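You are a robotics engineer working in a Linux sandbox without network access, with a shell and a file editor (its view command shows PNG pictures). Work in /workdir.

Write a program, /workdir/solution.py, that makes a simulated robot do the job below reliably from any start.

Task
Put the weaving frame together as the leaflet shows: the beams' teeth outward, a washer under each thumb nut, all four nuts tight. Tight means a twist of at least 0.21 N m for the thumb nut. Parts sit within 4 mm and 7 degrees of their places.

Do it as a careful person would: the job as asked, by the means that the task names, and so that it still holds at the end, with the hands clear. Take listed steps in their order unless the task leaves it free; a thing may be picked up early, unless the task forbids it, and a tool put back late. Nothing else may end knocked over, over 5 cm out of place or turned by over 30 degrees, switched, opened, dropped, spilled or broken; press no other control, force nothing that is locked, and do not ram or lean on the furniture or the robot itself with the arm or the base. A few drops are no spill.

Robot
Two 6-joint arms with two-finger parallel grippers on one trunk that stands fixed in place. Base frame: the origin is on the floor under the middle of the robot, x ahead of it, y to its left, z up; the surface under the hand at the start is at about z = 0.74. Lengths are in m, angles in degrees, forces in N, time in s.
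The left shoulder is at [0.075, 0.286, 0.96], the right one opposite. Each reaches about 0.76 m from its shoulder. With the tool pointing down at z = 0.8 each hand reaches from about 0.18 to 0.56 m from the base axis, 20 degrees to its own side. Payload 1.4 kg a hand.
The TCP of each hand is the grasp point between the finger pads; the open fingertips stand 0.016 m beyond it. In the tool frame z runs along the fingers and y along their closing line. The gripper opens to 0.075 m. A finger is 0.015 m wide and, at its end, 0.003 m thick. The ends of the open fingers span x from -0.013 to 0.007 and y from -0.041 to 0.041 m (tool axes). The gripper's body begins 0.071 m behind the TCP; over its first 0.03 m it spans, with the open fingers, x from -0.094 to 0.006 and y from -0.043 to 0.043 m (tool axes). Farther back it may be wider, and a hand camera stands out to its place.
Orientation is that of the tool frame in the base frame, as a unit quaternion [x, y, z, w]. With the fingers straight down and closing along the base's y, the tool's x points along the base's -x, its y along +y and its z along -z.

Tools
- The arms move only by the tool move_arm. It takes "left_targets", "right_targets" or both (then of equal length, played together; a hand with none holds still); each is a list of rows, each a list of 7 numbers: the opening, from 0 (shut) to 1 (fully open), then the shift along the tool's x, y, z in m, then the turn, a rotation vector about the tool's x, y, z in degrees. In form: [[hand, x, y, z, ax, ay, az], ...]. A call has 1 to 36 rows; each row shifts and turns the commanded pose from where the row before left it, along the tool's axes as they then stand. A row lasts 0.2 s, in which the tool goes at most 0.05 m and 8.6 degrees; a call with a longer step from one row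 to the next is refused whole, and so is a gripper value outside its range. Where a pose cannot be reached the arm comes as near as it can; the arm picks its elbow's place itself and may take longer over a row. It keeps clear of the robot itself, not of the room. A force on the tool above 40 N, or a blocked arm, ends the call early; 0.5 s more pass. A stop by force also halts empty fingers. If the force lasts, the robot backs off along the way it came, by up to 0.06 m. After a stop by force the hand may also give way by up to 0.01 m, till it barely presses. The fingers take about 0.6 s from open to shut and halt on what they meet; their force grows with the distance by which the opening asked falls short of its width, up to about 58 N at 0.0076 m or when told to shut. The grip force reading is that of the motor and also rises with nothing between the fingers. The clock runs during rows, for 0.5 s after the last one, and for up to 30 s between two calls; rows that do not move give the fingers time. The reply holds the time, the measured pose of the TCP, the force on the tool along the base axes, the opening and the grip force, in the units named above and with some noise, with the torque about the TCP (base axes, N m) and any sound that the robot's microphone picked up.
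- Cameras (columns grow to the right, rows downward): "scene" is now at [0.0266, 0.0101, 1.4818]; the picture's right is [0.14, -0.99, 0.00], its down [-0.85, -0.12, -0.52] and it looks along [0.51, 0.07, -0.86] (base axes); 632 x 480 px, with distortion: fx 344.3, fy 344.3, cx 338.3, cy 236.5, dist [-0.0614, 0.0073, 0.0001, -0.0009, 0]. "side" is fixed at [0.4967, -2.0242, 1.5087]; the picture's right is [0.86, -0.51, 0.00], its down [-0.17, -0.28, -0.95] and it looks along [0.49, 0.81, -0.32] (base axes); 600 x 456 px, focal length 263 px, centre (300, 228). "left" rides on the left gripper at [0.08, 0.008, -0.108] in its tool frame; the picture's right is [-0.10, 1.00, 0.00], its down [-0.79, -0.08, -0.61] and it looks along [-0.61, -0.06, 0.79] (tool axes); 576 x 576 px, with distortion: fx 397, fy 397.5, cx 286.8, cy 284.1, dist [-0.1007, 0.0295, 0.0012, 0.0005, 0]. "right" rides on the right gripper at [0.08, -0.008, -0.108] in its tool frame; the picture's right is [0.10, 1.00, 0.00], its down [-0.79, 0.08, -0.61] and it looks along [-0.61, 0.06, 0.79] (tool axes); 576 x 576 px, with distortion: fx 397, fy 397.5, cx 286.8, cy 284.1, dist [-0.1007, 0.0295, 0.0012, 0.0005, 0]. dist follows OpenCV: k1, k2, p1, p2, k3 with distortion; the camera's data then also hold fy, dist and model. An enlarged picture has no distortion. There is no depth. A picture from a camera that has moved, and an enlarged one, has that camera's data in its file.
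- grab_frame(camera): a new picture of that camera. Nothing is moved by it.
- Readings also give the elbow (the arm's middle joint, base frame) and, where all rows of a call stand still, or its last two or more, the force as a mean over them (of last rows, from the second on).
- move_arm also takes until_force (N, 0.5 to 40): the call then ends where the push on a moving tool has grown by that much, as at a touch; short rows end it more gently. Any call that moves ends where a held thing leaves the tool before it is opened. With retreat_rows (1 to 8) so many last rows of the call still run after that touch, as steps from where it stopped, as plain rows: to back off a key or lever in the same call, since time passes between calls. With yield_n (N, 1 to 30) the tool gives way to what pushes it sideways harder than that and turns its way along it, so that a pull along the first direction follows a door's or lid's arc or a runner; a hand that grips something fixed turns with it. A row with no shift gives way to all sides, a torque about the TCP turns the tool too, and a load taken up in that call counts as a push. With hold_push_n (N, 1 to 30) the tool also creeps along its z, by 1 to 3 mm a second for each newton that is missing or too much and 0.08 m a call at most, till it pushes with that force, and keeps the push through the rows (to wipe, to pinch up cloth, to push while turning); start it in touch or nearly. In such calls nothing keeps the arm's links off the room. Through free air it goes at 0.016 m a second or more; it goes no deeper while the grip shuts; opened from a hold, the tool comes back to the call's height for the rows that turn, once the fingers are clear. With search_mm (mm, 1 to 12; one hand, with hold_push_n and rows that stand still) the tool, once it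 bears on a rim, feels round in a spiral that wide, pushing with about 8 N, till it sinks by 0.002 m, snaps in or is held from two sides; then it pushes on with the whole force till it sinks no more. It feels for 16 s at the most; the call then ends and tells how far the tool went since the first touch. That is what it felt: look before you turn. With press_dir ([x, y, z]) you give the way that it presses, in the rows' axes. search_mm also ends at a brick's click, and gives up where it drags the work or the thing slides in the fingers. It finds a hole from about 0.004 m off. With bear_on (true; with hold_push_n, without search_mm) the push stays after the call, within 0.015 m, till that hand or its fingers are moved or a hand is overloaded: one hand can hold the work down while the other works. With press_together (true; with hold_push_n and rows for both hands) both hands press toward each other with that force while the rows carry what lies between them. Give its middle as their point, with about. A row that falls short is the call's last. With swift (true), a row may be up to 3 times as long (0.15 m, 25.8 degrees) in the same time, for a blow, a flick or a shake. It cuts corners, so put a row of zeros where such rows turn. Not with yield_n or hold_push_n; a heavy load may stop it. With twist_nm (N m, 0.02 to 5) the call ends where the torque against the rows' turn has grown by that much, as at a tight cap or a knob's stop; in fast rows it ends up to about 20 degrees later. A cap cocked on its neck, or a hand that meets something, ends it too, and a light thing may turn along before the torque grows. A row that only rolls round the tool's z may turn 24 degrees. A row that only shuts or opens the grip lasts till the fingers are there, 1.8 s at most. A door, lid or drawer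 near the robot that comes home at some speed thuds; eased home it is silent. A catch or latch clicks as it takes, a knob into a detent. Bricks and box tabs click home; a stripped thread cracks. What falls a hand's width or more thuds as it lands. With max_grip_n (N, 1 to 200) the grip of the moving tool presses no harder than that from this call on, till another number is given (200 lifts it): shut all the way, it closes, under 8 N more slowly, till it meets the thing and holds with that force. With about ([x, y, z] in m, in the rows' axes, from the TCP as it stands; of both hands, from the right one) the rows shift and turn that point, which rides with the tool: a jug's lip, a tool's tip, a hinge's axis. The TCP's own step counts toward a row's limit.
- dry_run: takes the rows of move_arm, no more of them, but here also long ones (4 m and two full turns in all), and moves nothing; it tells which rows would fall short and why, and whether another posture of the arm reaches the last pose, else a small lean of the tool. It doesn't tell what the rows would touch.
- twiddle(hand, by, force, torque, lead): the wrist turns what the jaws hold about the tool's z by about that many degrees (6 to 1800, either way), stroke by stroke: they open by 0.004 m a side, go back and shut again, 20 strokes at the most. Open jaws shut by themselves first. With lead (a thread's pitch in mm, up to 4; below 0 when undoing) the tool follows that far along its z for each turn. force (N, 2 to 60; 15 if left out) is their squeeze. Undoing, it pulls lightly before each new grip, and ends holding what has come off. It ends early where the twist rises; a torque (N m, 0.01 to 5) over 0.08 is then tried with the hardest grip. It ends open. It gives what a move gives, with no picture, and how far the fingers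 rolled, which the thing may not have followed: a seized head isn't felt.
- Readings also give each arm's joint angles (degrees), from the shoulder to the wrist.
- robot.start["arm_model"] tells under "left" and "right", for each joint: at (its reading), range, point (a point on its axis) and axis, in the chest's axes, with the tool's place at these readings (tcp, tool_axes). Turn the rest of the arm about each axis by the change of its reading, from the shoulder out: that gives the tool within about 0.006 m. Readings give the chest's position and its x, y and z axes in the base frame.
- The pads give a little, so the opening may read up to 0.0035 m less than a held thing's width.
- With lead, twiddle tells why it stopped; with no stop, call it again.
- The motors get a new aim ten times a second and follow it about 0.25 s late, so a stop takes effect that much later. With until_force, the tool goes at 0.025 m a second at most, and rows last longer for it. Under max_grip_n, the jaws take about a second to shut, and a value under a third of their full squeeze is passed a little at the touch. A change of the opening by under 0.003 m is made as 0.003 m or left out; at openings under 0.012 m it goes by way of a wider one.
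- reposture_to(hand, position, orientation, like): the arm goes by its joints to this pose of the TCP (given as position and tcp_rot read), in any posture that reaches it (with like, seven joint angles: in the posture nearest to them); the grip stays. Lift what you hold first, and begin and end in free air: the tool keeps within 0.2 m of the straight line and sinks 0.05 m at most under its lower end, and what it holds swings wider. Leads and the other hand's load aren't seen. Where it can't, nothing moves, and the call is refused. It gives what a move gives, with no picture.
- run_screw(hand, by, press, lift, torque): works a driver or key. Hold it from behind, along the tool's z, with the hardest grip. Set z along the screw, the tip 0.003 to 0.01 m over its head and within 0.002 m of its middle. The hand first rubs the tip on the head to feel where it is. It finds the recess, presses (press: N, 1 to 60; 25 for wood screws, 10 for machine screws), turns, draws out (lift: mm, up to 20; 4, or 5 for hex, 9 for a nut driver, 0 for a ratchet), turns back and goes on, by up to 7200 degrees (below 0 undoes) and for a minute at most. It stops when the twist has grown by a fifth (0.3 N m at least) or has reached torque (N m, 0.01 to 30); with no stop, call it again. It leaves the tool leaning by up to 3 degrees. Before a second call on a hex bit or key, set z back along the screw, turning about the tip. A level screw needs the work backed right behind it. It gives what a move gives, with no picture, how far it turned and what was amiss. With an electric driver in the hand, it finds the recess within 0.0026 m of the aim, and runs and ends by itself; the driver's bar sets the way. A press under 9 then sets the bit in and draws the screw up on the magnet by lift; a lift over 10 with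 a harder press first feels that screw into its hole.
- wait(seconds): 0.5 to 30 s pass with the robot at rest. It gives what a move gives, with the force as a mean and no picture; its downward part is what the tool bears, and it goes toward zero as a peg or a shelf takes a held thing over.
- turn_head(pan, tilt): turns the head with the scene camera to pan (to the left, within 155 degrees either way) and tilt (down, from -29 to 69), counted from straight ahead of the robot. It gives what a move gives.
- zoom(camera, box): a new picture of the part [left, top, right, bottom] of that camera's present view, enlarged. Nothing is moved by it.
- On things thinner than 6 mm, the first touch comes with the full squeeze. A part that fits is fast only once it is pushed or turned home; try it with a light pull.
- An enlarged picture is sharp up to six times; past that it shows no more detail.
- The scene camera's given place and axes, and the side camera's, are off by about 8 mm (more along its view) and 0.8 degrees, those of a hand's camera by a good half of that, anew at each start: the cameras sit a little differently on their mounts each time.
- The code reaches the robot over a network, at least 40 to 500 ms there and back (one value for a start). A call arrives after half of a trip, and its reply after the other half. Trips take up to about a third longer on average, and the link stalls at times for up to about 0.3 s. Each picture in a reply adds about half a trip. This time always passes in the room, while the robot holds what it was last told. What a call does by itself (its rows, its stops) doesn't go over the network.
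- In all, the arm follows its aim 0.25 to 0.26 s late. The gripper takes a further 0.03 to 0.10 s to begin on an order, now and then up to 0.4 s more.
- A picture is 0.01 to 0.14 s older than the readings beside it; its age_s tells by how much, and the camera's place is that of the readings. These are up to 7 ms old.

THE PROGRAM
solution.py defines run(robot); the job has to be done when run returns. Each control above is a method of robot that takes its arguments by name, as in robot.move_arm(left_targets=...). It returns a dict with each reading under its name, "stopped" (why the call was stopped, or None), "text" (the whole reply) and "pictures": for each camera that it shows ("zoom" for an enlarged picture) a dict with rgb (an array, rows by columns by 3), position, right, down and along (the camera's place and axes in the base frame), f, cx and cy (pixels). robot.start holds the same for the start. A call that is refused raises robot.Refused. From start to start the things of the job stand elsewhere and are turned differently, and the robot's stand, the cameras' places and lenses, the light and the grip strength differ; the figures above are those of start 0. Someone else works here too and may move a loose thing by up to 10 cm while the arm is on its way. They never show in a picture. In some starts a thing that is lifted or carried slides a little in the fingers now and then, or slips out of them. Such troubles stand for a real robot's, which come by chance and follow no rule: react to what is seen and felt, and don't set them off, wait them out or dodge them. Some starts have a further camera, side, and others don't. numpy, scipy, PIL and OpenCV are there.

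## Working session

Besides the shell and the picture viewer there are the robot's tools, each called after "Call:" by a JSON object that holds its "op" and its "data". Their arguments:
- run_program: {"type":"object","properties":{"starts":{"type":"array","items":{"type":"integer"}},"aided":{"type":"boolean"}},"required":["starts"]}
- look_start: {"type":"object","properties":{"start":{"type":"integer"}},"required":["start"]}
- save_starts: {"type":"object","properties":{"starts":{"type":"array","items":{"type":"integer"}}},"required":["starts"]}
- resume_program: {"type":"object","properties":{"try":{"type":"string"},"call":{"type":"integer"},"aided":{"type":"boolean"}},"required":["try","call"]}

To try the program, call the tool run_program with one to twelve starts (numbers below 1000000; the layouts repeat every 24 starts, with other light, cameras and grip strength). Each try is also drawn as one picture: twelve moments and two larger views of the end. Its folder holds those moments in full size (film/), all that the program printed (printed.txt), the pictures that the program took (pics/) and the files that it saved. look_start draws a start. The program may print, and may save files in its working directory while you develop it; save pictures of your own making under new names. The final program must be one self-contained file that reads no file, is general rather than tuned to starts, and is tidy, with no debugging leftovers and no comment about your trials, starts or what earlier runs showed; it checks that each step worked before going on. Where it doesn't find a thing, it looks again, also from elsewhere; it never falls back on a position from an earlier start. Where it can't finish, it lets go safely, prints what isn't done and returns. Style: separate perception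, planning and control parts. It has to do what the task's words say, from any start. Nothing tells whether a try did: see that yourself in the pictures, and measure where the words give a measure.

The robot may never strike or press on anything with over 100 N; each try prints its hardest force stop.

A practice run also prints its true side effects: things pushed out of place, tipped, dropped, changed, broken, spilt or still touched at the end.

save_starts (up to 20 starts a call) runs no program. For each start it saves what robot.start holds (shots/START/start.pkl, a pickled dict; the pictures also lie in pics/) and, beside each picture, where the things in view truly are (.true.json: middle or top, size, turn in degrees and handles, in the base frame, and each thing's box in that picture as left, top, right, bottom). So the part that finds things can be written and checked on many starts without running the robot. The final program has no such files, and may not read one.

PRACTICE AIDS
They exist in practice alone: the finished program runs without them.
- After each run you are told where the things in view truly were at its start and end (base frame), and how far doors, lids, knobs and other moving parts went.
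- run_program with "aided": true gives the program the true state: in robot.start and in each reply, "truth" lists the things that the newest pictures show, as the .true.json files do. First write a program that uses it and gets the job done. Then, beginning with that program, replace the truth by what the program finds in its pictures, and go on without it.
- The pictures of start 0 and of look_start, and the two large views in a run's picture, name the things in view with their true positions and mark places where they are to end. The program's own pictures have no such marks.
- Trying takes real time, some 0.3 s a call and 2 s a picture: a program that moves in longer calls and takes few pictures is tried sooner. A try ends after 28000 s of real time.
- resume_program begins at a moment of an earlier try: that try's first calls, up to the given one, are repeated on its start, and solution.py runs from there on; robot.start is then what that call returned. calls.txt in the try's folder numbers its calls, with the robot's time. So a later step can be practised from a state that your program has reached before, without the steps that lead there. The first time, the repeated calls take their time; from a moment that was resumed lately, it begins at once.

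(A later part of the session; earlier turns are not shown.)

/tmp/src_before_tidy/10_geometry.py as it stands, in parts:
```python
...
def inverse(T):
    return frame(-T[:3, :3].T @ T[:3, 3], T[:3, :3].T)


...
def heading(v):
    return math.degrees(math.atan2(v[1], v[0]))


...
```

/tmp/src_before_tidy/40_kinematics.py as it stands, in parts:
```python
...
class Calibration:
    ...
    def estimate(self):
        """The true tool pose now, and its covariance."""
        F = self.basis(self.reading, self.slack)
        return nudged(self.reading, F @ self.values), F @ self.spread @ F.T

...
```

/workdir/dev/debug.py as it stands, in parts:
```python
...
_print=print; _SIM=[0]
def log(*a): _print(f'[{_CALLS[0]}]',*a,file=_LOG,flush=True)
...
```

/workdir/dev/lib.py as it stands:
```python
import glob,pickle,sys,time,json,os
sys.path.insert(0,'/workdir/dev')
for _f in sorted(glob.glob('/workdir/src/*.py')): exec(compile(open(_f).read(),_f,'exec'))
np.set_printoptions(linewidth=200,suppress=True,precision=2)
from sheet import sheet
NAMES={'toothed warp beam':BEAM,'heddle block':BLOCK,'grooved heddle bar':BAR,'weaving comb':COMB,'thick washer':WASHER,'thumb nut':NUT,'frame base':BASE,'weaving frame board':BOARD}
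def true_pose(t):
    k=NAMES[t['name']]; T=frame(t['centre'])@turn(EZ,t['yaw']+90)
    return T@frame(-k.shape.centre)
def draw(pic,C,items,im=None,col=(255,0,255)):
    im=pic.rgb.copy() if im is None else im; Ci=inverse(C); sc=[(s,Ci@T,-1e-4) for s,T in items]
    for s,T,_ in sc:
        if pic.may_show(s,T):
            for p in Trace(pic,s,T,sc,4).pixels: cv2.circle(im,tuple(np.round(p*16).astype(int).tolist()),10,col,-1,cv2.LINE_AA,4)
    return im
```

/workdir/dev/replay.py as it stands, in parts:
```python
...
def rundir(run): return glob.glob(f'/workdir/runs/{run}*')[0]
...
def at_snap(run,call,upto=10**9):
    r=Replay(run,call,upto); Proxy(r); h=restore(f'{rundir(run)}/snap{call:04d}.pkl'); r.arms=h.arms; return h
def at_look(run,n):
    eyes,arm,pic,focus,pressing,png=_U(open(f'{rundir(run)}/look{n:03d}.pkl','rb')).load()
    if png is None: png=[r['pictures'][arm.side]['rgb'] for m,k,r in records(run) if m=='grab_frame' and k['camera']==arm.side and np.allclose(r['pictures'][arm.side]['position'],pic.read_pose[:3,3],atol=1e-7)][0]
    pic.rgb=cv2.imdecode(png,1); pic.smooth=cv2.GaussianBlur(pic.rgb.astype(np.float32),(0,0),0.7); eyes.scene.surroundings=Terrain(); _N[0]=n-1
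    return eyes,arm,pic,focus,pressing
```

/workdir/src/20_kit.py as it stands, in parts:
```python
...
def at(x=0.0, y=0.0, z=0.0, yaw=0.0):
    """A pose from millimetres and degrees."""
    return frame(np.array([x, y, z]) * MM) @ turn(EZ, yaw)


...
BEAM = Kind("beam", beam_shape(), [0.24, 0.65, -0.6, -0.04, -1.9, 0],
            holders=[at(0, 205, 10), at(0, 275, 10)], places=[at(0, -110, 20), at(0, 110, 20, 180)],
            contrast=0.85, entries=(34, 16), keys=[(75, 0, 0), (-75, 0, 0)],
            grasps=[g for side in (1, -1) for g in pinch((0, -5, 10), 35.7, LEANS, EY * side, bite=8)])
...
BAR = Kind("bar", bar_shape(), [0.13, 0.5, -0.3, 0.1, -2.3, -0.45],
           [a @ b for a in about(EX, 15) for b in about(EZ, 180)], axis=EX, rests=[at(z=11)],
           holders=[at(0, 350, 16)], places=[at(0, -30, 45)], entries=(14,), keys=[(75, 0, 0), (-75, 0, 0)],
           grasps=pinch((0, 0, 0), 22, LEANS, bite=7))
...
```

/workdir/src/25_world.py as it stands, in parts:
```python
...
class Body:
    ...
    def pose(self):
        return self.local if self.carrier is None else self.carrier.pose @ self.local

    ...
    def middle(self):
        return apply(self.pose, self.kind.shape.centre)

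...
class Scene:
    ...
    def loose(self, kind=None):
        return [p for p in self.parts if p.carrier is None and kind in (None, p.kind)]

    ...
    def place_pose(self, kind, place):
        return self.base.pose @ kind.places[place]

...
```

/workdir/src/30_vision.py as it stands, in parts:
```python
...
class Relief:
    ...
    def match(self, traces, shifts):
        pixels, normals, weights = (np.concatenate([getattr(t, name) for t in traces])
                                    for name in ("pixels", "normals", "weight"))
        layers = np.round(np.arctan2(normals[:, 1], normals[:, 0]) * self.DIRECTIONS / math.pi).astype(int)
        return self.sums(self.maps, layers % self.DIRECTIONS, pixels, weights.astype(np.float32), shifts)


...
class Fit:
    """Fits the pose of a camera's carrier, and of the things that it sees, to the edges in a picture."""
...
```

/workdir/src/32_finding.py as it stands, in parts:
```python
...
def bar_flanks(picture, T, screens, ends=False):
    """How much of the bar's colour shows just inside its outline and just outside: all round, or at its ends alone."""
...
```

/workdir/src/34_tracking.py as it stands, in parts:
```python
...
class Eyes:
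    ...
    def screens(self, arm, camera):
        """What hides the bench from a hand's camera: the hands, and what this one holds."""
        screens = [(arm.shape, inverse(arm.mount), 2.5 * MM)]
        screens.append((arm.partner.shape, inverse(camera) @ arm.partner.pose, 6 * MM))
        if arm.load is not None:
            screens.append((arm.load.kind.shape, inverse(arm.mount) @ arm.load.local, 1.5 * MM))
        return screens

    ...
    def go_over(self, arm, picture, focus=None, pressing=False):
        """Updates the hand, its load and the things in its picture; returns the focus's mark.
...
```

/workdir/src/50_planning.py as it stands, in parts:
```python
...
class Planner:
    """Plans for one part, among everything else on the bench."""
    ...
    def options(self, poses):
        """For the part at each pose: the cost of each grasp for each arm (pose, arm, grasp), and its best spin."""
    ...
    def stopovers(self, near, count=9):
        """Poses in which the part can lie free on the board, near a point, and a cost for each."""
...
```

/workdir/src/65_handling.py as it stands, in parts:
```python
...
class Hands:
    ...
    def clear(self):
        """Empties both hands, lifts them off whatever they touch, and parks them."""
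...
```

Call:
{"op": "run_program", "data": {"starts": [36,37,38,39,42,43,45,46,72,76,82,53]}}

```text
start 36: the program ran to its end; ended at 1615 s after 738 calls; force stops 0; side effects: none; picture: runs/039_start36/film.png
truly, at the start (base frame, m): toothed warp beam middle [0.51, 0.37, 0.767], turned -90.0 degrees; heddle block middle [0.553, 0.011, 0.772], turned 164.0 degrees; toothed warp beam middle [0.51, 0.44, 0.767], turned -90.0 degrees; heddle block middle [0.411, -0.161, 0.772], turned 133.0 degrees; grooved heddle bar middle [0.44, 0.581, 0.76], turned 152.0 degrees; weaving comb middle [0.62, -0.19, 0.789], turned -90.0 degrees; thick washer middle [0.545, -0.03, 0.759], turned -90.0 degrees; thick washer middle [0.545, -0.085, 0.759], turned -90.0 degrees; thick washer middle [0.545, -0.14, 0.759], turned -90.0 degrees; thick washer middle [0.545, -0.195, 0.759], turned -90.0 degrees; thumb nut middle [0.438, 0.001, 0.756], turned 5.0 degrees; thumb nut middle [0.437, -0.053, 0.756], turned -112.0 degrees; thumb nut middle [0.375, -0.232, 0.756], turned 2.0 degrees; thumb nut middle [0.478, -0.171, 0.756], turned -173.0 degrees; frame base middle [0.52, 0.17, 0.776], turned -90.0 degrees; weaving frame board middle [0.51, 0.17, 0.754], turned -90.0 degrees
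truly, at the end (base frame, m): toothed warp beam middle [0.52, 0.285, 0.777], turned 87.0 degrees; heddle block middle [0.438, 0.144, 0.78], turned 88.0 degrees; toothed warp beam middle [0.509, 0.056, 0.777], turned -93.0 degrees; heddle block middle [0.589, 0.138, 0.78], turned -92.0 degrees; grooved heddle bar middle [0.511, 0.141, 0.794], turned 87.0 degrees; weaving comb middle [0.516, 0.211, 0.791], turned 87.0 degrees; thick washer middle [0.444, 0.284, 0.787], turned -9.0 degrees; thumb nut middle [0.595, 0.277, 0.796], turned 40.0 degrees; thumb nut middle [0.585, 0.058, 0.796], turned -104.0 degrees; thumb nut middle [0.445, 0.284, 0.796], turned -57.0 degrees; thumb nut middle [0.435, 0.064, 0.796], turned -77.0 degrees
The weaving frame is put together.

start 37: the program ran to its end; ended at 1449 s after 674 calls; force stops 0; side effects: none; picture: runs/039_start37/film.png
truly, at the start (base frame, m): toothed warp beam middle [0.46, 0.22, 0.767], turned -90.0 degrees; heddle block middle [0.57, -0.18, 0.776], turned -90.0 degrees; toothed warp beam middle [0.46, 0.29, 0.767], turned -90.0 degrees; heddle block middle [0.57, -0.25, 0.776], turned -90.0 degrees; grooved heddle bar middle [0.51, 0.416, 0.76], turned -55.0 degrees; weaving comb middle [0.57, -0.34, 0.789], turned -90.0 degrees; thick washer middle [0.495, -0.18, 0.759], turned -90.0 degrees; thick washer middle [0.495, -0.235, 0.759], turned -90.0 degrees; thick washer middle [0.495, -0.29, 0.759], turned -90.0 degrees; thick washer middle [0.495, -0.345, 0.759], turned -90.0 degrees; thumb nut middle [0.351, -0.192, 0.756], turned -153.0 degrees; thumb nut middle [0.328, -0.399, 0.756], turned -46.0 degrees; thumb nut middle [0.436, -0.312, 0.756], turned -125.0 degrees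; thumb nut middle [0.36, -0.253, 0.756], turned 85.0 degrees; frame base middle [0.47, 0.02, 0.776], turned -90.0 degrees; weaving frame board middle [0.46, 0.02, 0.754], turned -90.0 degrees
truly, at the end (base frame, m): toothed warp beam middle [0.464, -0.093, 0.777], turned -91.0 degrees; heddle block middle [0.541, -0.009, 0.78], turned -91.0 degrees; toothed warp beam middle [0.467, 0.136, 0.777], turned 89.0 degrees; heddle block middle [0.39, -0.008, 0.78], turned -91.0 degrees; grooved heddle bar middle [0.466, -0.008, 0.794], turned -91.0 degrees; weaving comb middle [0.467, 0.061, 0.791], turned -91.0 degrees; thick washer middle [0.54, -0.09, 0.787], turned 9.0 degrees; thick washer middle [0.39, -0.089, 0.787], turned 9.0 degrees; thick washer middle [0.542, 0.13, 0.787], turned 115.0 degrees; thumb nut middle [0.542, 0.13, 0.796], turned -114.0 degrees; thumb nut middle [0.39, -0.088, 0.796], turned 4.0 degrees; thumb nut middle [0.54, -0.09, 0.796], turned -167.0 degrees; thumb nut middle [0.392, 0.132, 0.796], turned 144.0 degrees
The weaving frame is put together.

start 38: the program ran to its end; ended at 1214 s after 701 calls; force stops 0; side effects: none; picture: runs/039_start38/film.png
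truly, at the start (base frame, m): toothed warp beam middle [0.41, 0.27, 0.767], turned -90.0 degrees; heddle block middle [0.52, -0.13, 0.776], turned -90.0 degrees; toothed warp beam middle [0.41, 0.34, 0.767], turned -90.0 degrees; heddle block middle [0.484, -0.256, 0.772], turned -105.0 degrees; weaving comb middle [0.52, -0.29, 0.789], turned -90.0 degrees; thick washer middle [0.445, -0.13, 0.759], turned -90.0 degrees; thick washer middle [0.445, -0.185, 0.759], turned -90.0 degrees; thick washer middle [0.445, -0.24, 0.759], turned -90.0 degrees; thick washer middle [0.445, -0.295, 0.759], turned -90.0 degrees; thumb nut middle [0.354, -0.099, 0.756], turned -176.0 degrees; thumb nut middle [0.274, -0.359, 0.75], turned -18.0 degrees; thumb nut middle [0.336, -0.239, 0.756], turned -92.0 degrees; thumb nut middle [0.274, -0.259, 0.756], turned -85.0 degrees; frame base middle [0.42, 0.07, 0.776], turned -90.0 degrees; weaving frame board middle [0.41, 0.07, 0.754], turned -90.0 degrees; leaflet middle [0.652, 0.039, 0.888], turned -88.0 degrees
truly, at the end (base frame, m): toothed warp beam middle [0.418, -0.043, 0.777], turned -90.0 degrees; heddle block middle [0.493, 0.041, 0.78], turned -90.0 degrees; toothed warp beam middle [0.417, 0.186, 0.777], turned 90.0 degrees; heddle block middle [0.343, 0.041, 0.78], turned -90.0 degrees; grooved heddle bar middle [0.417, 0.042, 0.794], turned 90.0 degrees; weaving comb middle [0.418, 0.111, 0.791], turned -90.0 degrees; thick washer middle [0.493, -0.039, 0.787], turned -165.0 degrees; thick washer middle [0.494, 0.18, 0.787], turned 31.0 degrees; thick washer middle [0.343, -0.039, 0.787], turned -45.0 degrees; thumb nut middle [0.493, 0.181, 0.796], turned -130.0 degrees; thumb nut middle [0.343, 0.181,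 0.796], turned -42.0 degrees; thumb nut middle [0.493, -0.039, 0.796], turned 161.0 degrees; thumb nut middle [0.343, -0.039, 0.796], turned -171.0 degrees
Looking again: the left hand did not get there (stopped in row 4 (left hand): the held thing left the tool; the commanded pose is now the measured one).
Looking again: the right hand did not get there (stopped in row 7 (right hand): the held thing left the tool; the commanded pose is now the measured one).
The weaving frame is put together.

start 39: the program ran to its end; ended at 467 s after 170 calls; force stops 0; side effects: none; picture: runs/039_start39/film.png
truly, at the start (base frame, m): toothed warp beam middle [0.41, 0.32, 0.767], turned -90.0 degrees; heddle block middle [0.443, -0.317, 0.753], turned 20.0 degrees; toothed warp beam middle [0.41, 0.39, 0.767], turned -90.0 degrees; heddle block middle [0.581, -0.225, 0.755], turned -32.0 degrees; grooved heddle bar middle [0.41, 0.471, 0.766], turned -90.0 degrees; weaving comb middle [0.52, -0.24, 0.789], turned -90.0 degrees; thick washer middle [0.445, -0.08, 0.759], turned -90.0 degrees; thick washer middle [0.445, -0.135, 0.759], turned -90.0 degrees; thick washer middle [0.445, -0.19, 0.759], turned -90.0 degrees; thick washer middle [0.445, -0.245, 0.759], turned -90.0 degrees; thumb nut middle [0.387, -0.106, 0.756], turned 69.0 degrees; thumb nut middle [0.298, -0.108, 0.756], turned -31.0 degrees; thumb nut middle [0.318, -0.241, 0.756], turned -66.0 degrees; thumb nut middle [0.299, -0.171, 0.756], turned -175.0 degrees; frame base middle [0.42, 0.12, 0.776], turned -90.0 degrees; weaving frame board middle [0.41, 0.12, 0.754], turned -90.0 degrees
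truly, at the end (base frame, m): toothed warp beam middle [0.42, 0.004, 0.777], turned -90.0 degrees; heddle block middle [0.443, -0.317, 0.753], turned 20.0 degrees; toothed warp beam middle [0.286, 0.121, 0.757], turned -180.0 degrees; heddle block middle [0.581, -0.225, 0.755], turned -32.0 degrees; grooved heddle bar middle [0.41, 0.471, 0.766], turned -90.0 degrees; weaving comb middle [0.52, -0.24, 0.789], turned -90.0 degrees; thick washer middle [0.445, -0.08, 0.759], turned -90.0 degrees; thick washer middle [0.445, -0.135, 0.759], turned -90.0 degrees; thick washer middle [0.445, -0.19, 0.759], turned -90.0 degrees; thick washer middle [0.445, -0.245, 0.759], turned -90.0 degrees; thumb nut middle [0.387, -0.106, 0.756], turned 69.0 degrees; thumb nut middle [0.298, -0.108, 0.756], turned -31.0 degrees; thumb nut middle [0.318, -0.241, 0.756], turned -66.0 degrees; thumb nut middle [0.299, -0.171, 0.756], turned -175.0 degrees
Looking again: no beam can be taken to its place.
Looking again: no beam can be taken to its place.
Looking again: no beam can be taken to its place.
Looking again: no beam can be taken to its place.
Looking again: no beam can be taken to its place.
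Looking again: no beam can be taken to its place.
Not done: a beam is not in its place; a washer is not in its place; a washer is not in its place; a washer is not in its place; a washer is not in its place; a nut is not in its place; a nut is not in its place; a nut is not in its place; a nut is not in its place; a block is not in its place; a block is not in its place; a bar is not in its place; a comb is not in its place.

start 42: the program ran to its end; ended at 1417 s after 727 calls; force stops 0; side effects: none; picture: runs/039_start42/film.png
truly, at the start (base frame, m): toothed warp beam middle [0.41, 0.27, 0.767], turned -90.0 degrees; heddle block middle [0.483, -0.124, 0.772], turned 74.0 degrees; toothed warp beam middle [0.41, 0.34, 0.767], turned -90.0 degrees; heddle block middle [0.52, -0.2, 0.776], turned -90.0 degrees; weaving comb middle [0.52, -0.29, 0.789], turned -90.0 degrees; thick washer middle [0.445, -0.13, 0.759], turned -90.0 degrees; thick washer middle [0.445, -0.185, 0.759], turned -90.0 degrees; thick washer middle [0.445, -0.24, 0.759], turned -90.0 degrees; thick washer middle [0.445, -0.295, 0.759], turned -90.0 degrees; thumb nut middle [0.301, -0.127, 0.756], turned 173.0 degrees; thumb nut middle [0.397, -0.173, 0.756], turned 17.0 degrees; thumb nut middle [0.309, -0.282, 0.756], turned 120.0 degrees; thumb nut middle [0.491, -0.339, 0.756], turned -13.0 degrees; frame base middle [0.42, 0.07, 0.776], turned -90.0 degrees; weaving frame board middle [0.41, 0.07, 0.754], turned -90.0 degrees; leaflet middle [0.66, 0.073, 0.888], turned -93.0 degrees
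truly, at the end (base frame, m): toothed warp beam middle [0.416, -0.043, 0.777], turned -91.0 degrees; heddle block middle [0.343, 0.043, 0.78], turned 89.0 degrees; toothed warp beam middle [0.421, 0.186, 0.777], turned 89.0 degrees; heddle block middle [0.492, 0.04, 0.78], turned -91.0 degrees; grooved heddle bar middle [0.371, 0.513, 0.751], turned 89.0 degrees; weaving comb middle [0.519, -0.29, 0.789], turned -90.0 degrees; thumb nut middle [0.495, 0.18, 0.796], turned 22.0 degrees; thumb nut middle [0.491, -0.04, 0.796], turned 58.0 degrees; thumb nut middle [0.341, -0.037, 0.796], turned -155.0 degrees; thumb nut middle [0.345, 0.183, 0.796], turned 3.0 degrees
Looking again: a bar is not where it was.
Looking again: a bar is not where it was.
Looking again: a bar is not where it was.
Looking again: a bar is not where it was.
Looking again: a bar is not where it was.
Looking again: a bar is not where it was.
Not done: a bar is not in its place; a comb is not in its place.

start 43: the program ran to its end; ended at 1376 s after 689 calls; force stops 0; side effects: none; picture: runs/039_start43/film.png
truly, at the start (base frame, m): toothed warp beam middle [0.46, 0.42, 0.767], turned -90.0 degrees; heddle block middle [0.371, -0.209, 0.763], turned -145.0 degrees; toothed warp beam middle [0.46, 0.49, 0.767], turned -90.0 degrees; heddle block middle [0.448, -0.141, 0.772], turned 71.0 degrees; grooved heddle bar middle [0.418, 0.63, 0.76], turned -168.0 degrees; weaving comb middle [0.57, -0.14, 0.789], turned -90.0 degrees; thick washer middle [0.495, 0.02, 0.759], turned -90.0 degrees; thick washer middle [0.495, -0.035, 0.759], turned -90.0 degrees; thick washer middle [0.495, -0.09, 0.759], turned -90.0 degrees; thick washer middle [0.495,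 -0.145, 0.759], turned -90.0 degrees; thumb nut middle [0.317, -0.176, 0.756], turned -143.0 degrees; thumb nut middle [0.318, -0.042, 0.756], turned 176.0 degrees; thumb nut middle [0.386, -0.11, 0.756], turned -33.0 degrees; thumb nut middle [0.456, -0.041, 0.756], turned 87.0 degrees; frame base middle [0.47, 0.22, 0.776], turned -90.0 degrees; weaving frame board middle [0.46, 0.22, 0.754], turned -90.0 degrees
truly, at the end (base frame, m): toothed warp beam middle [0.473, 0.108, 0.777], turned -89.0 degrees; heddle block middle [0.546, 0.193, 0.78], turned -89.0 degrees; toothed warp beam middle [0.47, 0.337, 0.777], turned 91.0 degrees; heddle block middle [0.396, 0.191, 0.78], turned 91.0 degrees; grooved heddle bar middle [0.471, 0.191, 0.794], turned 91.0 degrees; weaving comb middle [0.47, 0.262, 0.791], turned -90.0 degrees; thick washer middle [0.397, 0.112, 0.787], turned -111.0 degrees; thumb nut middle [0.395, 0.331, 0.796], turned -148.0 degrees; thumb nut middle [0.545, 0.333, 0.796], turned 32.0 degrees; thumb nut middle [0.397, 0.111, 0.796], turned -93.0 degrees; thumb nut middle [0.547, 0.113, 0.796], turned 107.0 degrees
The weaving frame is put together.

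start 45: the program ran to its end; ended at 1365 s after 636 calls; force stops 0; side effects: none; picture: runs/039_start45/film.png
truly, at the start (base frame, m): toothed warp beam middle [0.46, 0.27, 0.767], turned -90.0 degrees; heddle block middle [0.57, -0.13, 0.776], turned -90.0 degrees; toothed warp beam middle [0.46, 0.34, 0.767], turned -90.0 degrees; heddle block middle [0.324, -0.28, 0.772], turned -44.0 degrees; grooved heddle bar middle [0.527, 0.466, 0.76], turned -119.0 degrees; weaving comb middle [0.57, -0.29, 0.789], turned -90.0 degrees; thick washer middle [0.495, -0.13, 0.759], turned -90.0 degrees; thick washer middle [0.495, -0.185, 0.759], turned -90.0 degrees; thick washer middle [0.495, -0.24, 0.759], turned -90.0 degrees; thick washer middle [0.495, -0.295, 0.759], turned -90.0 degrees; thumb nut middle [0.356, -0.159, 0.756], turned 122.0 degrees; thumb nut middle [0.407, -0.101, 0.756], turned 117.0 degrees; thumb nut middle [0.43, -0.326, 0.756], turned -168.0 degrees; thumb nut middle [0.607, -0.198, 0.756], turned -61.0 degrees; frame base middle [0.47, 0.07, 0.776], turned -90.0 degrees; weaving frame board middle [0.46, 0.07, 0.754], turned -90.0 degrees
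truly, at the end (base frame, m): toothed warp beam middle [0.468, -0.044, 0.777], turned -90.0 degrees; heddle block middle [0.394, 0.04, 0.78], turned -90.0 degrees; toothed warp beam middle [0.469, 0.186, 0.777], turned 90.0 degrees; heddle block middle [0.544, 0.04, 0.78], turned -90.0 degrees; grooved heddle bar middle [0.47, 0.039, 0.794], turned -90.0 degrees; weaving comb middle [0.47, 0.11, 0.791], turned -91.0 degrees; thick washer middle [0.545, 0.18, 0.787], turned -111.0 degrees; thick washer middle [0.544, -0.041, 0.787], turned 5.0 degrees; thick washer middle [0.394, -0.039, 0.787], turned 129.0 degrees; thumb nut middle [0.544, -0.04, 0.796], turned 62.0 degrees; thumb nut middle [0.545, 0.18, 0.796], turned 158.0 degrees; thumb nut middle [0.394, -0.039, 0.796], turned -136.0 degrees; thumb nut middle [0.395, 0.181, 0.796], turned -28.0 degrees
The weaving frame is put together.

start 46: the program ran to its end; ended at 1597 s after 793 calls; force stops 0; side effects: none; picture: runs/039_start46/film.png
truly, at the start (base frame, m): toothed warp beam middle [0.46, 0.42, 0.767], turned -90.0 degrees; heddle block middle [0.454, -0.035, 0.772], turned 115.0 degrees; toothed warp beam middle [0.46, 0.49, 0.767], turned -90.0 degrees; heddle block middle [0.57, -0.05, 0.776], turned -90.0 degrees; grooved heddle bar middle [0.412, 0.61, 0.76], turned -81.0 degrees; weaving comb middle [0.57, -0.14, 0.789], turned -90.0 degrees; thick washer middle [0.495, 0.02, 0.759], turned -90.0 degrees; thick washer middle [0.495, -0.035, 0.759], turned -90.0 degrees; thick washer middle [0.495, -0.09, 0.759], turned -90.0 degrees; thick washer middle [0.495, -0.145, 0.759], turned -90.0 degrees; thumb nut middle [0.386, 0.044, 0.756], turned 36.0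 degrees; thumb nut middle [0.315, 0.042, 0.756], turned 87.0 degrees; thumb nut middle [0.321, -0.122, 0.756], turned -25.0 degrees; thumb nut middle [0.373, -0.175, 0.756], turned -166.0 degrees; frame base middle [0.47, 0.22, 0.776], turned -90.0 degrees; weaving frame board middle [0.46, 0.22, 0.754], turned -90.0 degrees
truly, at the end (base frame, m): toothed warp beam middle [0.469, 0.103, 0.777], turned -92.0 degrees; heddle block middle [0.546, 0.185, 0.78], turned 89.0 degrees; toothed warp beam middle [0.475, 0.333, 0.777], turned 88.0 degrees; heddle block middle [0.396, 0.189, 0.78], turned -91.0 degrees; grooved heddle bar middle [0.469, 0.188, 0.794], turned -91.0 degrees; weaving comb middle [0.473, 0.257, 0.791], turned -93.0 degrees; thick washer middle [0.4, 0.33, 0.787], turned -44.0 degrees; thick washer middle [0.394, 0.11, 0.787], turned -115.0 degrees; thumb nut middle [0.544, 0.105, 0.796], turned -33.0 degrees; thumb nut middle [0.4, 0.329, 0.796], turned 166.0 degrees; thumb nut middle [0.55, 0.325, 0.796], turned -150.0 degrees; thumb nut middle [0.394, 0.109, 0.796], turned 146.0 degrees
Looking again: the base is not where it was.
Looking again: the base is not where it was.
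The weaving frame is put together.

start 72: the program ran to its end; ended at 1343 s after 666 calls; force stops 0; side effects: none; picture: runs/039_start72/film.png
truly, at the start (base frame, m): toothed warp beam middle [0.51, 0.27, 0.767], turned -90.0 degrees; heddle block middle [0.571, -0.125, 0.768], turned 12.0 degrees; toothed warp beam middle [0.51, 0.34, 0.767], turned -90.0 degrees; heddle block middle [0.408, -0.283, 0.772], turned -116.0 degrees; grooved heddle bar middle [0.574, 0.486, 0.76], turned 134.0 degrees; weaving comb middle [0.62, -0.29, 0.789], turned -90.0 degrees; thick washer middle [0.544, -0.13, 0.759], turned -89.0 degrees; thick washer middle [0.545, -0.185, 0.759], turned -90.0 degrees; thick washer middle [0.545, -0.24, 0.759], turned -90.0 degrees; thick washer middle [0.545, -0.295, 0.759], turned -90.0 degrees; thumb nut middle [0.382, -0.163, 0.756], turned -147.0 degrees; thumb nut middle [0.368, -0.107, 0.756], turned -162.0 degrees; thumb nut middle [0.495, -0.203, 0.756], turned -163.0 degrees; thumb nut middle [0.38, -0.226, 0.756], turned -12.0 degrees; frame base middle [0.52, 0.07, 0.776], turned -90.0 degrees; weaving frame board middle [0.51, 0.07, 0.754], turned -90.0 degrees
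truly, at the end (base frame, m): toothed warp beam middle [0.524, -0.046, 0.777], turned -89.0 degrees; heddle block middle [0.598, 0.04, 0.78], turned -89.0 degrees; toothed warp beam middle [0.522, 0.183, 0.777], turned 91.0 degrees; heddle block middle [0.448, 0.038, 0.78], turned -89.0 degrees; grooved heddle bar middle [0.522, 0.038, 0.794], turned 91.0 degrees; weaving comb middle [0.523, 0.109, 0.791], turned -89.0 degrees; thick washer middle [0.597, 0.178, 0.787], turned 119.0 degrees; thick washer middle [0.599, -0.04, 0.787], turned -131.0 degrees; thumb nut middle [0.599, -0.041, 0.796], turned -150.0 degrees; thumb nut middle [0.597, 0.179, 0.796], turned -174.0 degrees; thumb nut middle [0.449, -0.042, 0.796], turned -100.0 degrees; thumb nut middle [0.447, 0.178, 0.796], turned 12.0 degrees
The weaving frame is put together.

start 76: the program ran to its end; ended at 1574 s after 770 calls; force stops 0; side effects: none; picture: runs/039_start76/film.png
truly, at the start (base frame, m): toothed warp beam middle [0.46, 0.27, 0.767], turned -90.0 degrees; heddle block middle [0.523, -0.102, 0.761], turned 89.0 degrees; toothed warp beam middle [0.46, 0.34, 0.767], turned -90.0 degrees; heddle block middle [0.61, -0.219, 0.772], turned 101.0 degrees; grooved heddle bar middle [0.376, 0.465, 0.76], turned 69.0 degrees; weaving comb middle [0.57, -0.29, 0.789], turned -90.0 degrees; thick washer middle [0.495, -0.13, 0.759], turned -90.0 degrees; thick washer middle [0.495, -0.185, 0.759], turned -90.0 degrees; thick washer middle [0.495, -0.24, 0.759], turned -90.0 degrees; thick washer middle [0.495, -0.295, 0.759], turned -90.0 degrees; thumb nut middle [0.321, -0.124, 0.756], turned 162.0 degrees; thumb nut middle [0.511, -0.34, 0.756], turned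 -56.0 degrees; thumb nut middle [0.342, -0.307, 0.756], turned -74.0 degrees; thumb nut middle [0.331, -0.2, 0.756], turned 114.0 degrees; frame base middle [0.47, 0.07, 0.776], turned -90.0 degrees; weaving frame board middle [0.46, 0.07, 0.754], turned -90.0 degrees
truly, at the end (base frame, m): toothed warp beam middle [0.469, -0.044, 0.777], turned -90.0 degrees; heddle block middle [0.393, 0.04, 0.78], turned -90.0 degrees; toothed warp beam middle [0.469, 0.184, 0.777], turned 90.0 degrees; heddle block middle [0.543, 0.04, 0.78], turned 90.0 degrees; grooved heddle bar middle [0.468, 0.04, 0.794], turned 90.0 degrees; weaving comb middle [0.469, 0.11, 0.791], turned -90.0 degrees; thick washer middle [0.544, -0.039, 0.787], turned 0.0 degrees; thick washer middle [0.544, 0.179, 0.787], turned -40.0 degrees; thick washer middle [0.394, -0.041, 0.787], turned -16.0 degrees; thumb nut middle [0.543, 0.18, 0.796], turned -104.0 degrees; thumb nut middle [0.393, 0.18, 0.796], turned -35.0 degrees; thumb nut middle [0.394, -0.04, 0.796], turned 12.0 degrees; thumb nut middle [0.544, -0.04, 0.796], turned -160.0 degrees
The weaving frame is put together.

start 82: the program ran to its end; ended at 1399 s after 685 calls; force stops 0; side effects: none; picture: runs/039_start82/film.png
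truly, at the start (base frame, m): toothed warp beam middle [0.51, 0.22, 0.767], turned -90.0 degrees; heddle block middle [0.503, -0.395, 0.772], turned -62.0 degrees; toothed warp beam middle [0.51, 0.29, 0.767], turned -90.0 degrees; heddle block middle [0.58, -0.256, 0.772], turned -85.0 degrees; grooved heddle bar middle [0.587, 0.417, 0.76], turned 74.0 degrees; weaving comb middle [0.62, -0.34, 0.789], turned -90.0 degrees; thick washer middle [0.545, -0.18, 0.759], turned -90.0 degrees; thick washer middle [0.545, -0.235, 0.759], turned -90.0 degrees; thick washer middle [0.545, -0.29, 0.759], turned -90.0 degrees; thick washer middle [0.545, -0.345, 0.759], turned -90.0 degrees; thumb nut middle [0.56, -0.393, 0.756], turned -177.0 degrees; thumb nut middle [0.427, -0.165, 0.756], turned 10.0 degrees; thumb nut middle [0.424, -0.38, 0.756], turned 155.0 degrees; thumb nut middle [0.381, -0.242, 0.756], turned -70.0 degrees; frame base middle [0.52, 0.02, 0.776], turned -90.0 degrees; weaving frame board middle [0.51, 0.02, 0.754], turned -90.0 degrees
truly, at the end (base frame, m): toothed warp beam middle [0.521, -0.095, 0.777], turned -91.0 degrees; heddle block middle [0.598, -0.011, 0.78], turned -91.0 degrees; toothed warp beam middle [0.526, 0.134, 0.777], turned 89.0 degrees; heddle block middle [0.447, -0.009, 0.78], turned -91.0 degrees; grooved heddle bar middle [0.522, -0.01, 0.794], turned 89.0 degrees; weaving comb middle [0.524, 0.06, 0.791], turned -91.0 degrees; thick washer middle [0.595, -0.092, 0.787], turned -31.0 degrees; thick washer middle [0.601, 0.127, 0.787], turned -153.0 degrees; thumb nut middle [0.45, 0.131, 0.796], turned -162.0 degrees; thumb nut middle [0.596, -0.092, 0.796], turned -16.0 degrees; thumb nut middle [0.446, -0.089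, 0.796], turned 166.0 degrees; thumb nut middle [0.6, 0.128, 0.796], turned -68.0 degrees
The weaving frame is put together.

start 53: the program ran to its end; ended at 1350 s after 772 calls; force stops 0; side effects: none; picture: runs/039_start53/film.png
truly, at the start (base frame, m): toothed warp beam middle [0.46, 0.37, 0.767], turned -90.0 degrees; heddle block middle [0.564, 0.009, 0.772], turned 174.0 degrees; toothed warp beam middle [0.46, 0.44, 0.767], turned -90.0 degrees; heddle block middle [0.392, -0.208, 0.772], turned 7.0 degrees; grooved heddle bar middle [0.391, 0.583, 0.76], turned -34.0 degrees; weaving comb middle [0.57, -0.19, 0.789], turned -90.0 degrees; thick washer middle [0.495, -0.03, 0.759], turned -90.0 degrees; thick washer middle [0.495, -0.085, 0.759], turned -90.0 degrees; thick washer middle [0.495, -0.14, 0.759], turned -90.0 degrees; thick washer middle [0.495, -0.195, 0.759], turned -90.0 degrees; thumb nut middle [0.333, 0.009, 0.756], turned 157.0 degrees; thumb nut middle [0.367, -0.05, 0.756], turned -13.0 degrees; thumb nut middle [0.448, -0.149, 0.756], turned -169.0 degrees; thumb nut middle [0.346, -0.119, 0.756], turned -160.0 degrees; frame base middle [0.47, 0.17, 0.776], turned -90.0 degrees; weaving frame board middle [0.46, 0.17, 0.754], turned -90.0 degrees
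truly, at the end (base frame, m): toothed warp beam middle [0.472, 0.287, 0.777], turned 91.0 degrees; heddle block middle [0.549, 0.143, 0.78], turned 91.0 degrees; toothed warp beam middle [0.477, 0.058, 0.777], turned -89.0 degrees; heddle block middle [0.399, 0.141, 0.78], turned 91.0 degrees; grooved heddle bar middle [0.473, 0.142, 0.794], turned -89.0 degrees; weaving comb middle [0.473, 0.212, 0.791], turned -89.0 degrees; thick washer middle [0.397, 0.28, 0.787], turned 16.0 degrees; thumb nut middle [0.547, 0.284, 0.796], turned 87.0 degrees; thumb nut middle [0.551, 0.064, 0.796], turned 88.0 degrees; thumb nut middle [0.401, 0.061, 0.796], turned -111.0 degrees; thumb nut middle [0.397, 0.281, 0.796], turned 44.0 degrees
Looking again: the comb is not in the fingers as it was.
The weaving frame is put together.
```

```bash
cd /workdir; W=150 dev/L 039_start39 "MOVE|SLIDE|SETB|FOUND|SURV" | head -8;  W=150 dev/L 039_start39 "." | awk -F'[][]' '($2>=55 && $2<=80)'; W=150 dev/L 039_start42 "." | awk -F'[][]' '($2>=600)' | grep -vE "^\[[0-9]+\] [lr][0-9]+ .* t [0-9.]+/[0-9.]+ $" | tail -32
```

```text
== 039_start39
[16] SURVEY 23s base [426.5 123.5] beam [417 323 767]; beam [418 393 767]; comb [525 -236 789]; block~ [448 -312 753]; block [586 -222 755]; bar [418 
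[37] MOVE left beam from [417.2 323.5 767.] cost 0.3 lean 10 w 0.0357 to 0 t=132
[75] MOVE left beam from [417.5 393.9 766.9] cost 13.2 lean 0 w 0.0357 to (([296.9, 124. , 749.]), -90, 0) t=347
[93] SETBACK Looking again: no beam can be taken to its place. fill<work sim 213 real 404
[107] SURVEY 74s base [425.9 123.4] beam [292 125 757]; comb [525 -236 789]; block~ [448 -313 753]; block [586 -222 755]; bar [418 475 765]; nut [393 
[107] SETBACK Looking again: no beam can be taken to its place. fill<work sim 228 real 492
[118] SURVEY 74s base [425.9 123.4] beam [292 125 757]; comb [525 -236 789]; block~ [448 -312 753]; block [586 -222 755]; bar [418 475 765]; nut [393 
[56] l18 0.69/536 b0.9/181 t 0.5/0.0 m 1.03 d 0.0/0.1 P [0.6 -0.4 36.6] 0.2
[58] l19 0.70/506 b1.0/178 t 0.9/0.1 m 1.02 d 0.0/0.0 P [-0.7 -0.6 28.8] 0.2
[60] l20 0.69/474 b0.9/180 t 1.1/0.1 m 0.99 d 0.0/0.1 P [-0.9 -0.3 20.2] 0.1
[62] l21 0.66/476 b0.9/180 t 0.7/0.1 m 0.96 d 0.0/0.0 P [-0.5 0. 20.] 0.1
[64] l22 0.67/462 b0.9/175 t 1.5/0.2 m 0.91 d 0.0/0.1 P [0.8 -0.5 16.2] 0.0
[66] l23 0.67/462 b0.9/173 t 2.8/0.4 m 0.93 d 0.0/0.2 P [0.8 -0.5 16.2] 0.7
[68] l24 0.67/463 b0.8/180 t 2.6/0.4 m 0.84 d 0.2/1.9 P [0.3 -0.4 13.3] 2.1
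[70] l25 0.63/468 b0.7/182 t 1.8/0.1 m 0.85 d 0.1/0.8 P [-0.2 -0.5 10.1] 1.0
[72] l26 0.63/444 b0.8/192 t 1.0/0.1 m 0.9 d 0.0/0.1 P [0.7 -0.3 0.7] 0.2
[75] l27 0.64/846 b0.9/201 t 0.4/0.1 m 1.0 d 0.6/0.2
[75] MOVE left beam from [417.5 393.9 766.9] cost 13.2 lean 0 w 0.0357 to (([296.9, 124. , 749.]), -90, 0) t=347
[77] l28 0.59/753 b0.8/67 t 0.7/0.2 m 0.98 d 0.2/0.0
[79] l29 0.58/746 b0.9/51 t 0.7/0.0 m 0.96 d 0.1/0.0
[624] r178 0.62/373 b0.8/299 t 0.6/0.1 m 0.85 d 0.0/0.0 P [0.2 0.4 -0.5] 0.3
[627] r179 0.59/583 b0.8/411 t 0.9/0.1 m 1.0 d 0.5/0.3
[627] MOVE left bar from [368. 518.9 750.7] cost 0.3 lean 10 w 0.022 to 0 t=3740
[631] l180 0.35/313 b0.0/0 t 1.9/0.3 m 0.37 d 0.0/0.0
[631] False FOUND AGAIN 0/0 True 11s
[631] SETBACK Looking again: a bar is not where it was. come_over<take<carry<fill<work sim 1122 real 3764
[644] SURVEY 25s base [420.4 78.5] comb [525 -281 789]; bar [368 519 751] seated 12
[644] MOVE left bar from [368.3 519. 750.7] cost 1.0 lean 20 w 0.022 to 0 t=3805
[646] l181 0.37/342 b0.0/0 t 0.6/0.2 m 0.35 d 0.0/0.0
[646] False FOUND AGAIN 0/0 True 11s
[646] SETBACK Looking again: a bar is not where it was. come_over<take<carry<fill<work sim 1164 real 3834
[658] SURVEY 24s base [420.4 78.5] comb [525 -281 789]; bar [368 519 750] seated 12
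[658] MOVE left bar from [368.3 519.2 750.5] cost 0.5 lean 3 w 0.022 to 0 t=3871
[660] l182 0.34/273 b0.0/0 t 0.7/0.1 m 0.4 d 0.0/0.0
[660] False FOUND AGAIN 0/0 True 12s
[660] SETBACK Looking again: a bar is not where it was. come_over<take<carry<fill<work sim 1203 real 3900
[672] SURVEY 24s base [420.4 78.5] comb [525 -281 789]; bar [369 519 751] seated 12
[693] MOVE left bar from [368.6 519. 750.7] cost 2.0 lean 28 w 0.022 to 0 t=4022
[696] l193 0.37/367 b0.0/0 t 5.6/0.6 m 0.33 d 0.0/0.0
[696] False FOUND AGAIN 0/0 True 10s
[696] SETBACK Looking again: a bar is not where it was. come_over<take<carry<fill<work sim 1319 real 4047
[708] SURVEY 27s base [420.4 78.6] comb [525 -281 789]; bar [369 519 751] seated 12
[708] MOVE left bar from [368.7 519. 750.7] cost 2.3 lean 10 w 0.022 to 0 t=4088
[710] l194 0.35/314 b0.0/0 t 1.1/0.3 m 0.4 d 0.0/0.0
[710] False FOUND AGAIN 0/0 True 11s
[710] SETBACK Looking again: a bar is not where it was. come_over<take<carry<fill<work sim 1362 real 4117
[722] SURVEY 24s base [420.4 78.6] comb [525 -281 789]; bar [368 519 750] seated 12
[722] MOVE left bar from [368.4 519.2 750.4] cost 2.2 lean 10 w 0.022 to 0 t=4154
[724] l195 0.33/236 b0.0/0 t 0.5/0.0 m 0.44 d 0.0/0.0
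[724] False FOUND AGAIN 0/0 True 6s
[724] SETBACK Looking again: a bar is not where it was. come_over<take<carry<fill<work sim 1403 real 4178
[727] PRINT Not done: a bar is not in its place; a comb is not in its place. sim 1417 real 4189
```

```bash
cd /workdir; export OMP_NUM_THREADS=1; python3 - <<'E'
exec(open('/workdir/dev/replay.py').read())
ims=[]
for run,n in (('039_start42',180),('036_start18',180)):
    e,arm,pic,focus,pr=at_look(run,n)[:5]
    raw=pic.rgb.copy()
    _print(e.go_over(arm,pic,focus,pr), focus.middle*1000, np.sqrt(np.diag(arm.calibration.estimate()[1]))[:3]*1000)
    im=cv2.imread('look%03d.jpg'%n)
    for i in (raw[:,:,::-1],im): ims.append(cv2.resize(i[0:340,200:370],None,fx=2,fy=2,interpolation=cv2.INTER_CUBIC))
cv2.imwrite('/workdir/pics/s.png',np.hstack(ims))
E
```

```text
0.374369595252222 [368.  518.9 750.7] [0.3 0.2 0.7]
0.3968873369274142 [358.1 517.1 750.7] [0.3 0.2 0.6]
```

View /workdir/pics/s.png

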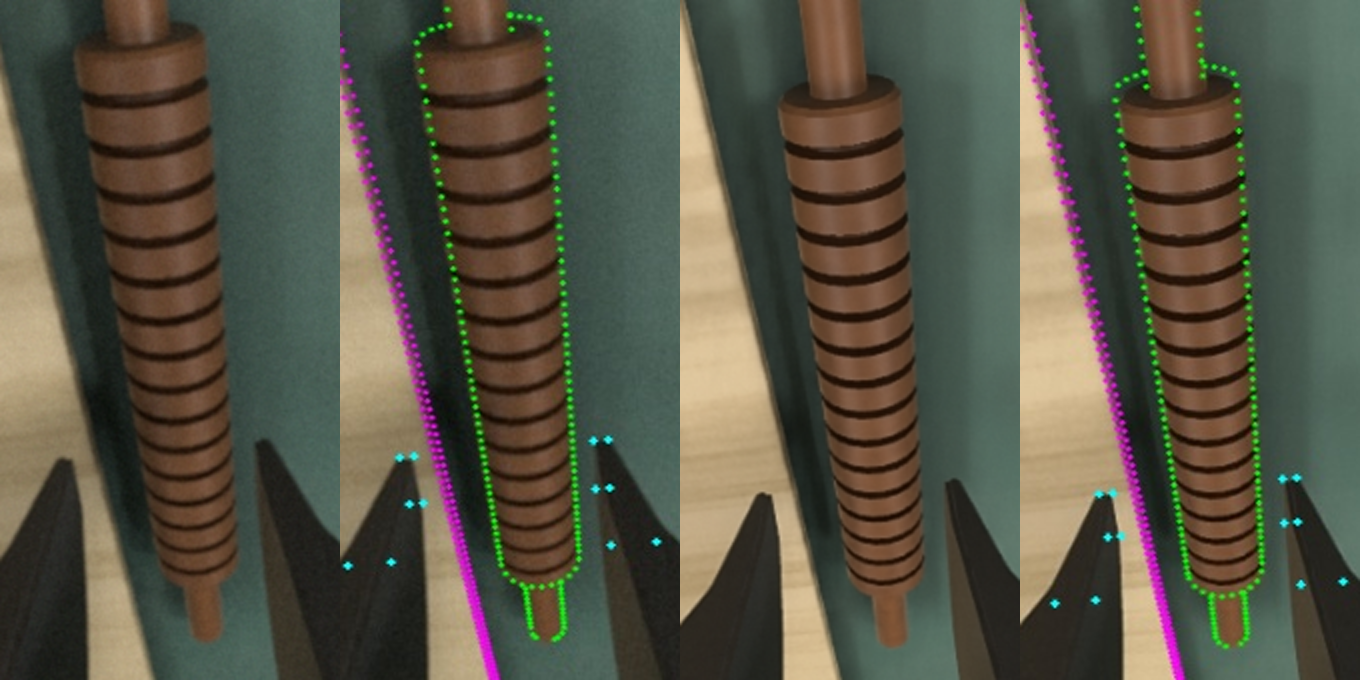

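```bash
cd /workdir; export OMP_NUM_THREADS=1; cat > dev/t20.py <<'E'
# t20.py RUN...: edge presence and colour filling of the loose/seated bar in focus
exec(open('/workdir/dev/replay.py').read())
import re
R=Fit.run; last=[]
def run_(s,sch): r=R(s,sch); last.append(r); return r
Fit.run=run_
for run in sys.argv[1:]:
    out=[]; on=False
    for line in open(rundir(run)+'/log.txt'):
        if ' MOVE ' in line or ' SLIDE ' in line: on=' bar ' in line
        m=re.match(r'\[\d+\] +[lr](\d+) .* m ',line)
        if on and m:
            e,arm,pic,focus,pr=at_look(run,int(m[1]))[:5]
            if focus is None or focus.kind is not BAR or arm.load is not None: continue
            last.clear()
            try: mark=e.go_over(arm,pic,focus,pr)
            except Setback: continue
            fit=last[-1]; th=[t for t in fit.things if t.pieces[0][0] is BAR.shape]; cam=arm.pose@arm.mount
            if not th: out.append('-'); continue
            i,o=bar_flanks(pic,inverse(cam)@th[0].pose,fit.screens[:2])
            out.append(f'{mark:.2f}:{i*100:.0f}-{o*100:.0f}')
    _print(run[2:3]+run[9:].rjust(3,'_'),*out,flush=True)
E
(python3 dev/t20.py $(ls runs | grep -E "^03[568]") > /tmp/a1 2>&1 & python3 dev/t20.py $(ls runs | grep -E "^03[349]") > /tmp/a2 2>&1; wait); cat /tmp/a1 /tmp/a2 | cut -c1-200
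```

```text
5_73 0.68:91-4 0.75:89-4 0.80:71-3 0.46:64-8
5_74 0.74:88-10 0.77:96-4 0.79:97-4 0.82:87-4 0.70:68-8
5_75 0.67:83-4 0.62:82-4 0.62:66-4 0.49:69-9
5_77 0.69:88-2 0.59:88-3 0.71:73-5 0.71:71-7
5_78 0.61:86-12 0.79:97-4 0.82:99-4 0.89:90-4 0.39:62-9
5_79 0.86:89-3 0.88:88-3 0.87:85-4 0.64:68-7
5_81 0.73:97-4 0.71:94-4 0.73:76-5 0.49:62-9
5_83 0.70:83-3 0.72:82-3 0.71:68-3 0.60:70-9
6_12 0.64:90-4 0.61:85-5 0.65:84-6 0.40:63-10
6_13 0.65:94-4 0.70:94-4 0.71:84-4 0.62:64-11
6_14 0.66:92-3 0.71:95-3 0.80:85-4 0.79:65-8
6_15 0.84:89-4 0.83:90-5 0.68:82-3 0.73:73-6
6_16
6_17
6_18 0.40:89-2 0.44:88-3 0.46:88-2 0.51:72-0 0.43:76-6 0.67:73-8
6_19 0.69:99-4 0.67:95-4 0.65:78-4 0.71:71-8
6_20
6_21 0.76:88-4 0.79:92-5 0.82:90-5 0.45:63-10
6_22 0.77:85-3 0.73:93-4 0.81:86-5 0.69:68-8
6_23
8_40 0.02:7-7 0.02:5-4 0.28:1-0 0.81:91-4 0.86:93-4 0.80:94-4 0.74:88-5 0.48:63-10
8_41 0.77:87-4 0.75:83-5 0.78:72-4 0.46:57-8
8_44 0.66:93-4 0.79:94-4 0.86:85-5 0.71:67-10
8_47 0.63:91-2 0.65:82-4 0.72:65-4 0.43:52-8
8_64 0.85:88-4 0.91:93-4 0.89:84-4 0.74:63-8
8_65 0.85:94-3 0.80:89-5 0.74:69-5 0.46:50-7
8_68 0.68:95-4 0.77:95-5 0.74:90-5 0.53:77-15
8_71 0.54:92-4 0.58:85-4 0.66:70-3 0.52:60-8
3_34 0.73:95-3 0.65:95-4 0.64:81-4 0.99:100-3 0.82:82-2 0.77:66-1 0.68:97-3 0.49:81-4 0.42:63-3 0.44:67-10
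3_35 0.81:90-3 0.78:90-4 0.73:78-4 0.44:71-15
3_49 0.67:96-4 0.69:95-4 0.80:84-5 0.65:65-9
3_51
3_52 0.87:87-3 0.84:88-3 0.84:85-3 0.74:64-9
3_54 0.86:89-3 0.87:88-3 0.91:75-3 0.50:60-8
3_55 0.71:91-4 0.76:92-4 0.86:89-4 0.90:85-4 0.38:63-8
3_80 0.84:88-3 0.82:87-4 0.85:80-2 0.77:65-6
4_51 0.75:97-4 0.71:93-5 0.61:83-4 0.67:50-8
4_57 0.67:89-6 0.67:88-9 0.71:93-5 0.73:81-5 0.45:73-14
4_58 0.74:93-3 0.69:93-4 0.63:74-4 0.79:74-5 0.43:37-9
4_73
9_36 0.66:86-9 0.55:87-9 0.65:87-6 0.63:68-9
9_37 0.68:93-2 0.65:82-4 0.68:64-4 0.68:69-8
9_38 0.60:90-4 0.65:93-3 0.66:81-3 0.68:71-8
9_39
9_42 0.37:91-2 0.35:99-6 0.40:90-3 0.33:95-3 0.40:91-3 0.44:92-7
9_43 0.74:98-4 0.67:93-3 0.62:80-4 0.69:61-8
9_45 0.70:92-5 0.80:95-5 0.78:90-5 0.51:67-11
9_46 0.77:94-4 0.77:95-4 0.81:95-4 0.87:88-5 0.79:71-8
9_53 0.62:85-12 0.66:86-10 0.65:71-2 0.67:73-3 0.67:68-7
9_72 0.72:91-3 0.71:86-5 0.63:74-5 0.65:63-9
9_76 0.83:91-3 0.76:91-3 0.84:79-4 0.91:95-3 0.90:98-4 0.99:94-4 0.88:84-5 0.56:59-8
9_82 0.58:95-2 0.57:80-3 0.68:77-4 0.59:62-12
```

```bash
cd /workdir; export OMP_NUM_THREADS=1; ls runs/039_start39/snap*; W=400 dev/L 039_start39 "SURV" | head -3; cat > /tmp/t.py <<'E'
exec(open('/workdir/dev/replay.py').read())
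h=at_snap('039_start39',75); sc=h.scene; b=sc.loose(BEAM)[0]
def show():
    P=Planner(sc,h.arms,b)
    (start,),(spins,)=P.options([b.pose]); raised=at(z=0)
    goals=P.options([sc.place_pose(BEAM,1)])[0][0]
    f=lambda a:' '.join('  -' if np.isinf(x) else '%3.0f'%x for x in a)
    for a in (0,1): _print('start',a,f(start[a])); _print('goal ',a,f(goals[a]))
    poses,extra=P.stopovers((sc.base.middle[0]-0.08,0.0)); st=P.options(poses)[0]
    on=(st+goals).min((1,2))
    for p,e,o,s in zip(poses,extra,on,st): _print(np.round(p[:2,3]*1000),round(heading(p[:3,0])),round(e,1),round(o,1),round((s+start).min(),1))
show()
E
python3 /tmp/t.py
```

```text
runs/039_start39/snap0037.pkl
runs/039_start39/snap0075.pkl
== 039_start39
[16] SURVEY 23s base [426.5 123.5] beam [417 323 767]; beam [418 393 767]; comb [525 -236 789]; block~ [448 -312 753]; block [586 -222 755]; bar [418 475 765]; nut [304 -104 756]; nut [393 -102 756]; nut [304 -167 756]; nut [323 -237 756]; washer [451 -76 759]; washer [450 -131 759]; washer [450 -186 759]; washer [450 -241 759] seated 0
[107] SURVEY 74s base [425.9 123.4] beam [292 125 757]; comb [525 -236 789]; block~ [448 -313 753]; block [586 -222 755]; bar [418 475 765]; nut [393 -102 756]; nut [323 -237 756]; nut [304 -104 756]; nut [304 -167 756]; washer [450 -131 759]; washer [451 -76 759]; washer [450 -186 759]; washer [450 -241 759] seated 1
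start 0   5   0   0   0   1   1   2   2   3   -   -   -   -   -   -   -   -   -
goal  0   -   -   -   -   -   -   -   -   -   -   0   0   0   1   1   2   2   3
start 1   -   -   -   -   -   -   -   -   -   -   -   -   -   -   -   -   -   -
goal  1   -   -   -   -   -   -   -   -   -   -   -   -   -   -   -   -   -   -
[287.  55.] 90 0.5 0.8 inf
[287. 124.] 90 0.6 0.0 inf
[316. -49.] 120 0.3 0.0 inf
[297.  55.] -90 0.5 inf 0.8
[297. 124.] -90 0.6 inf 0.0
```

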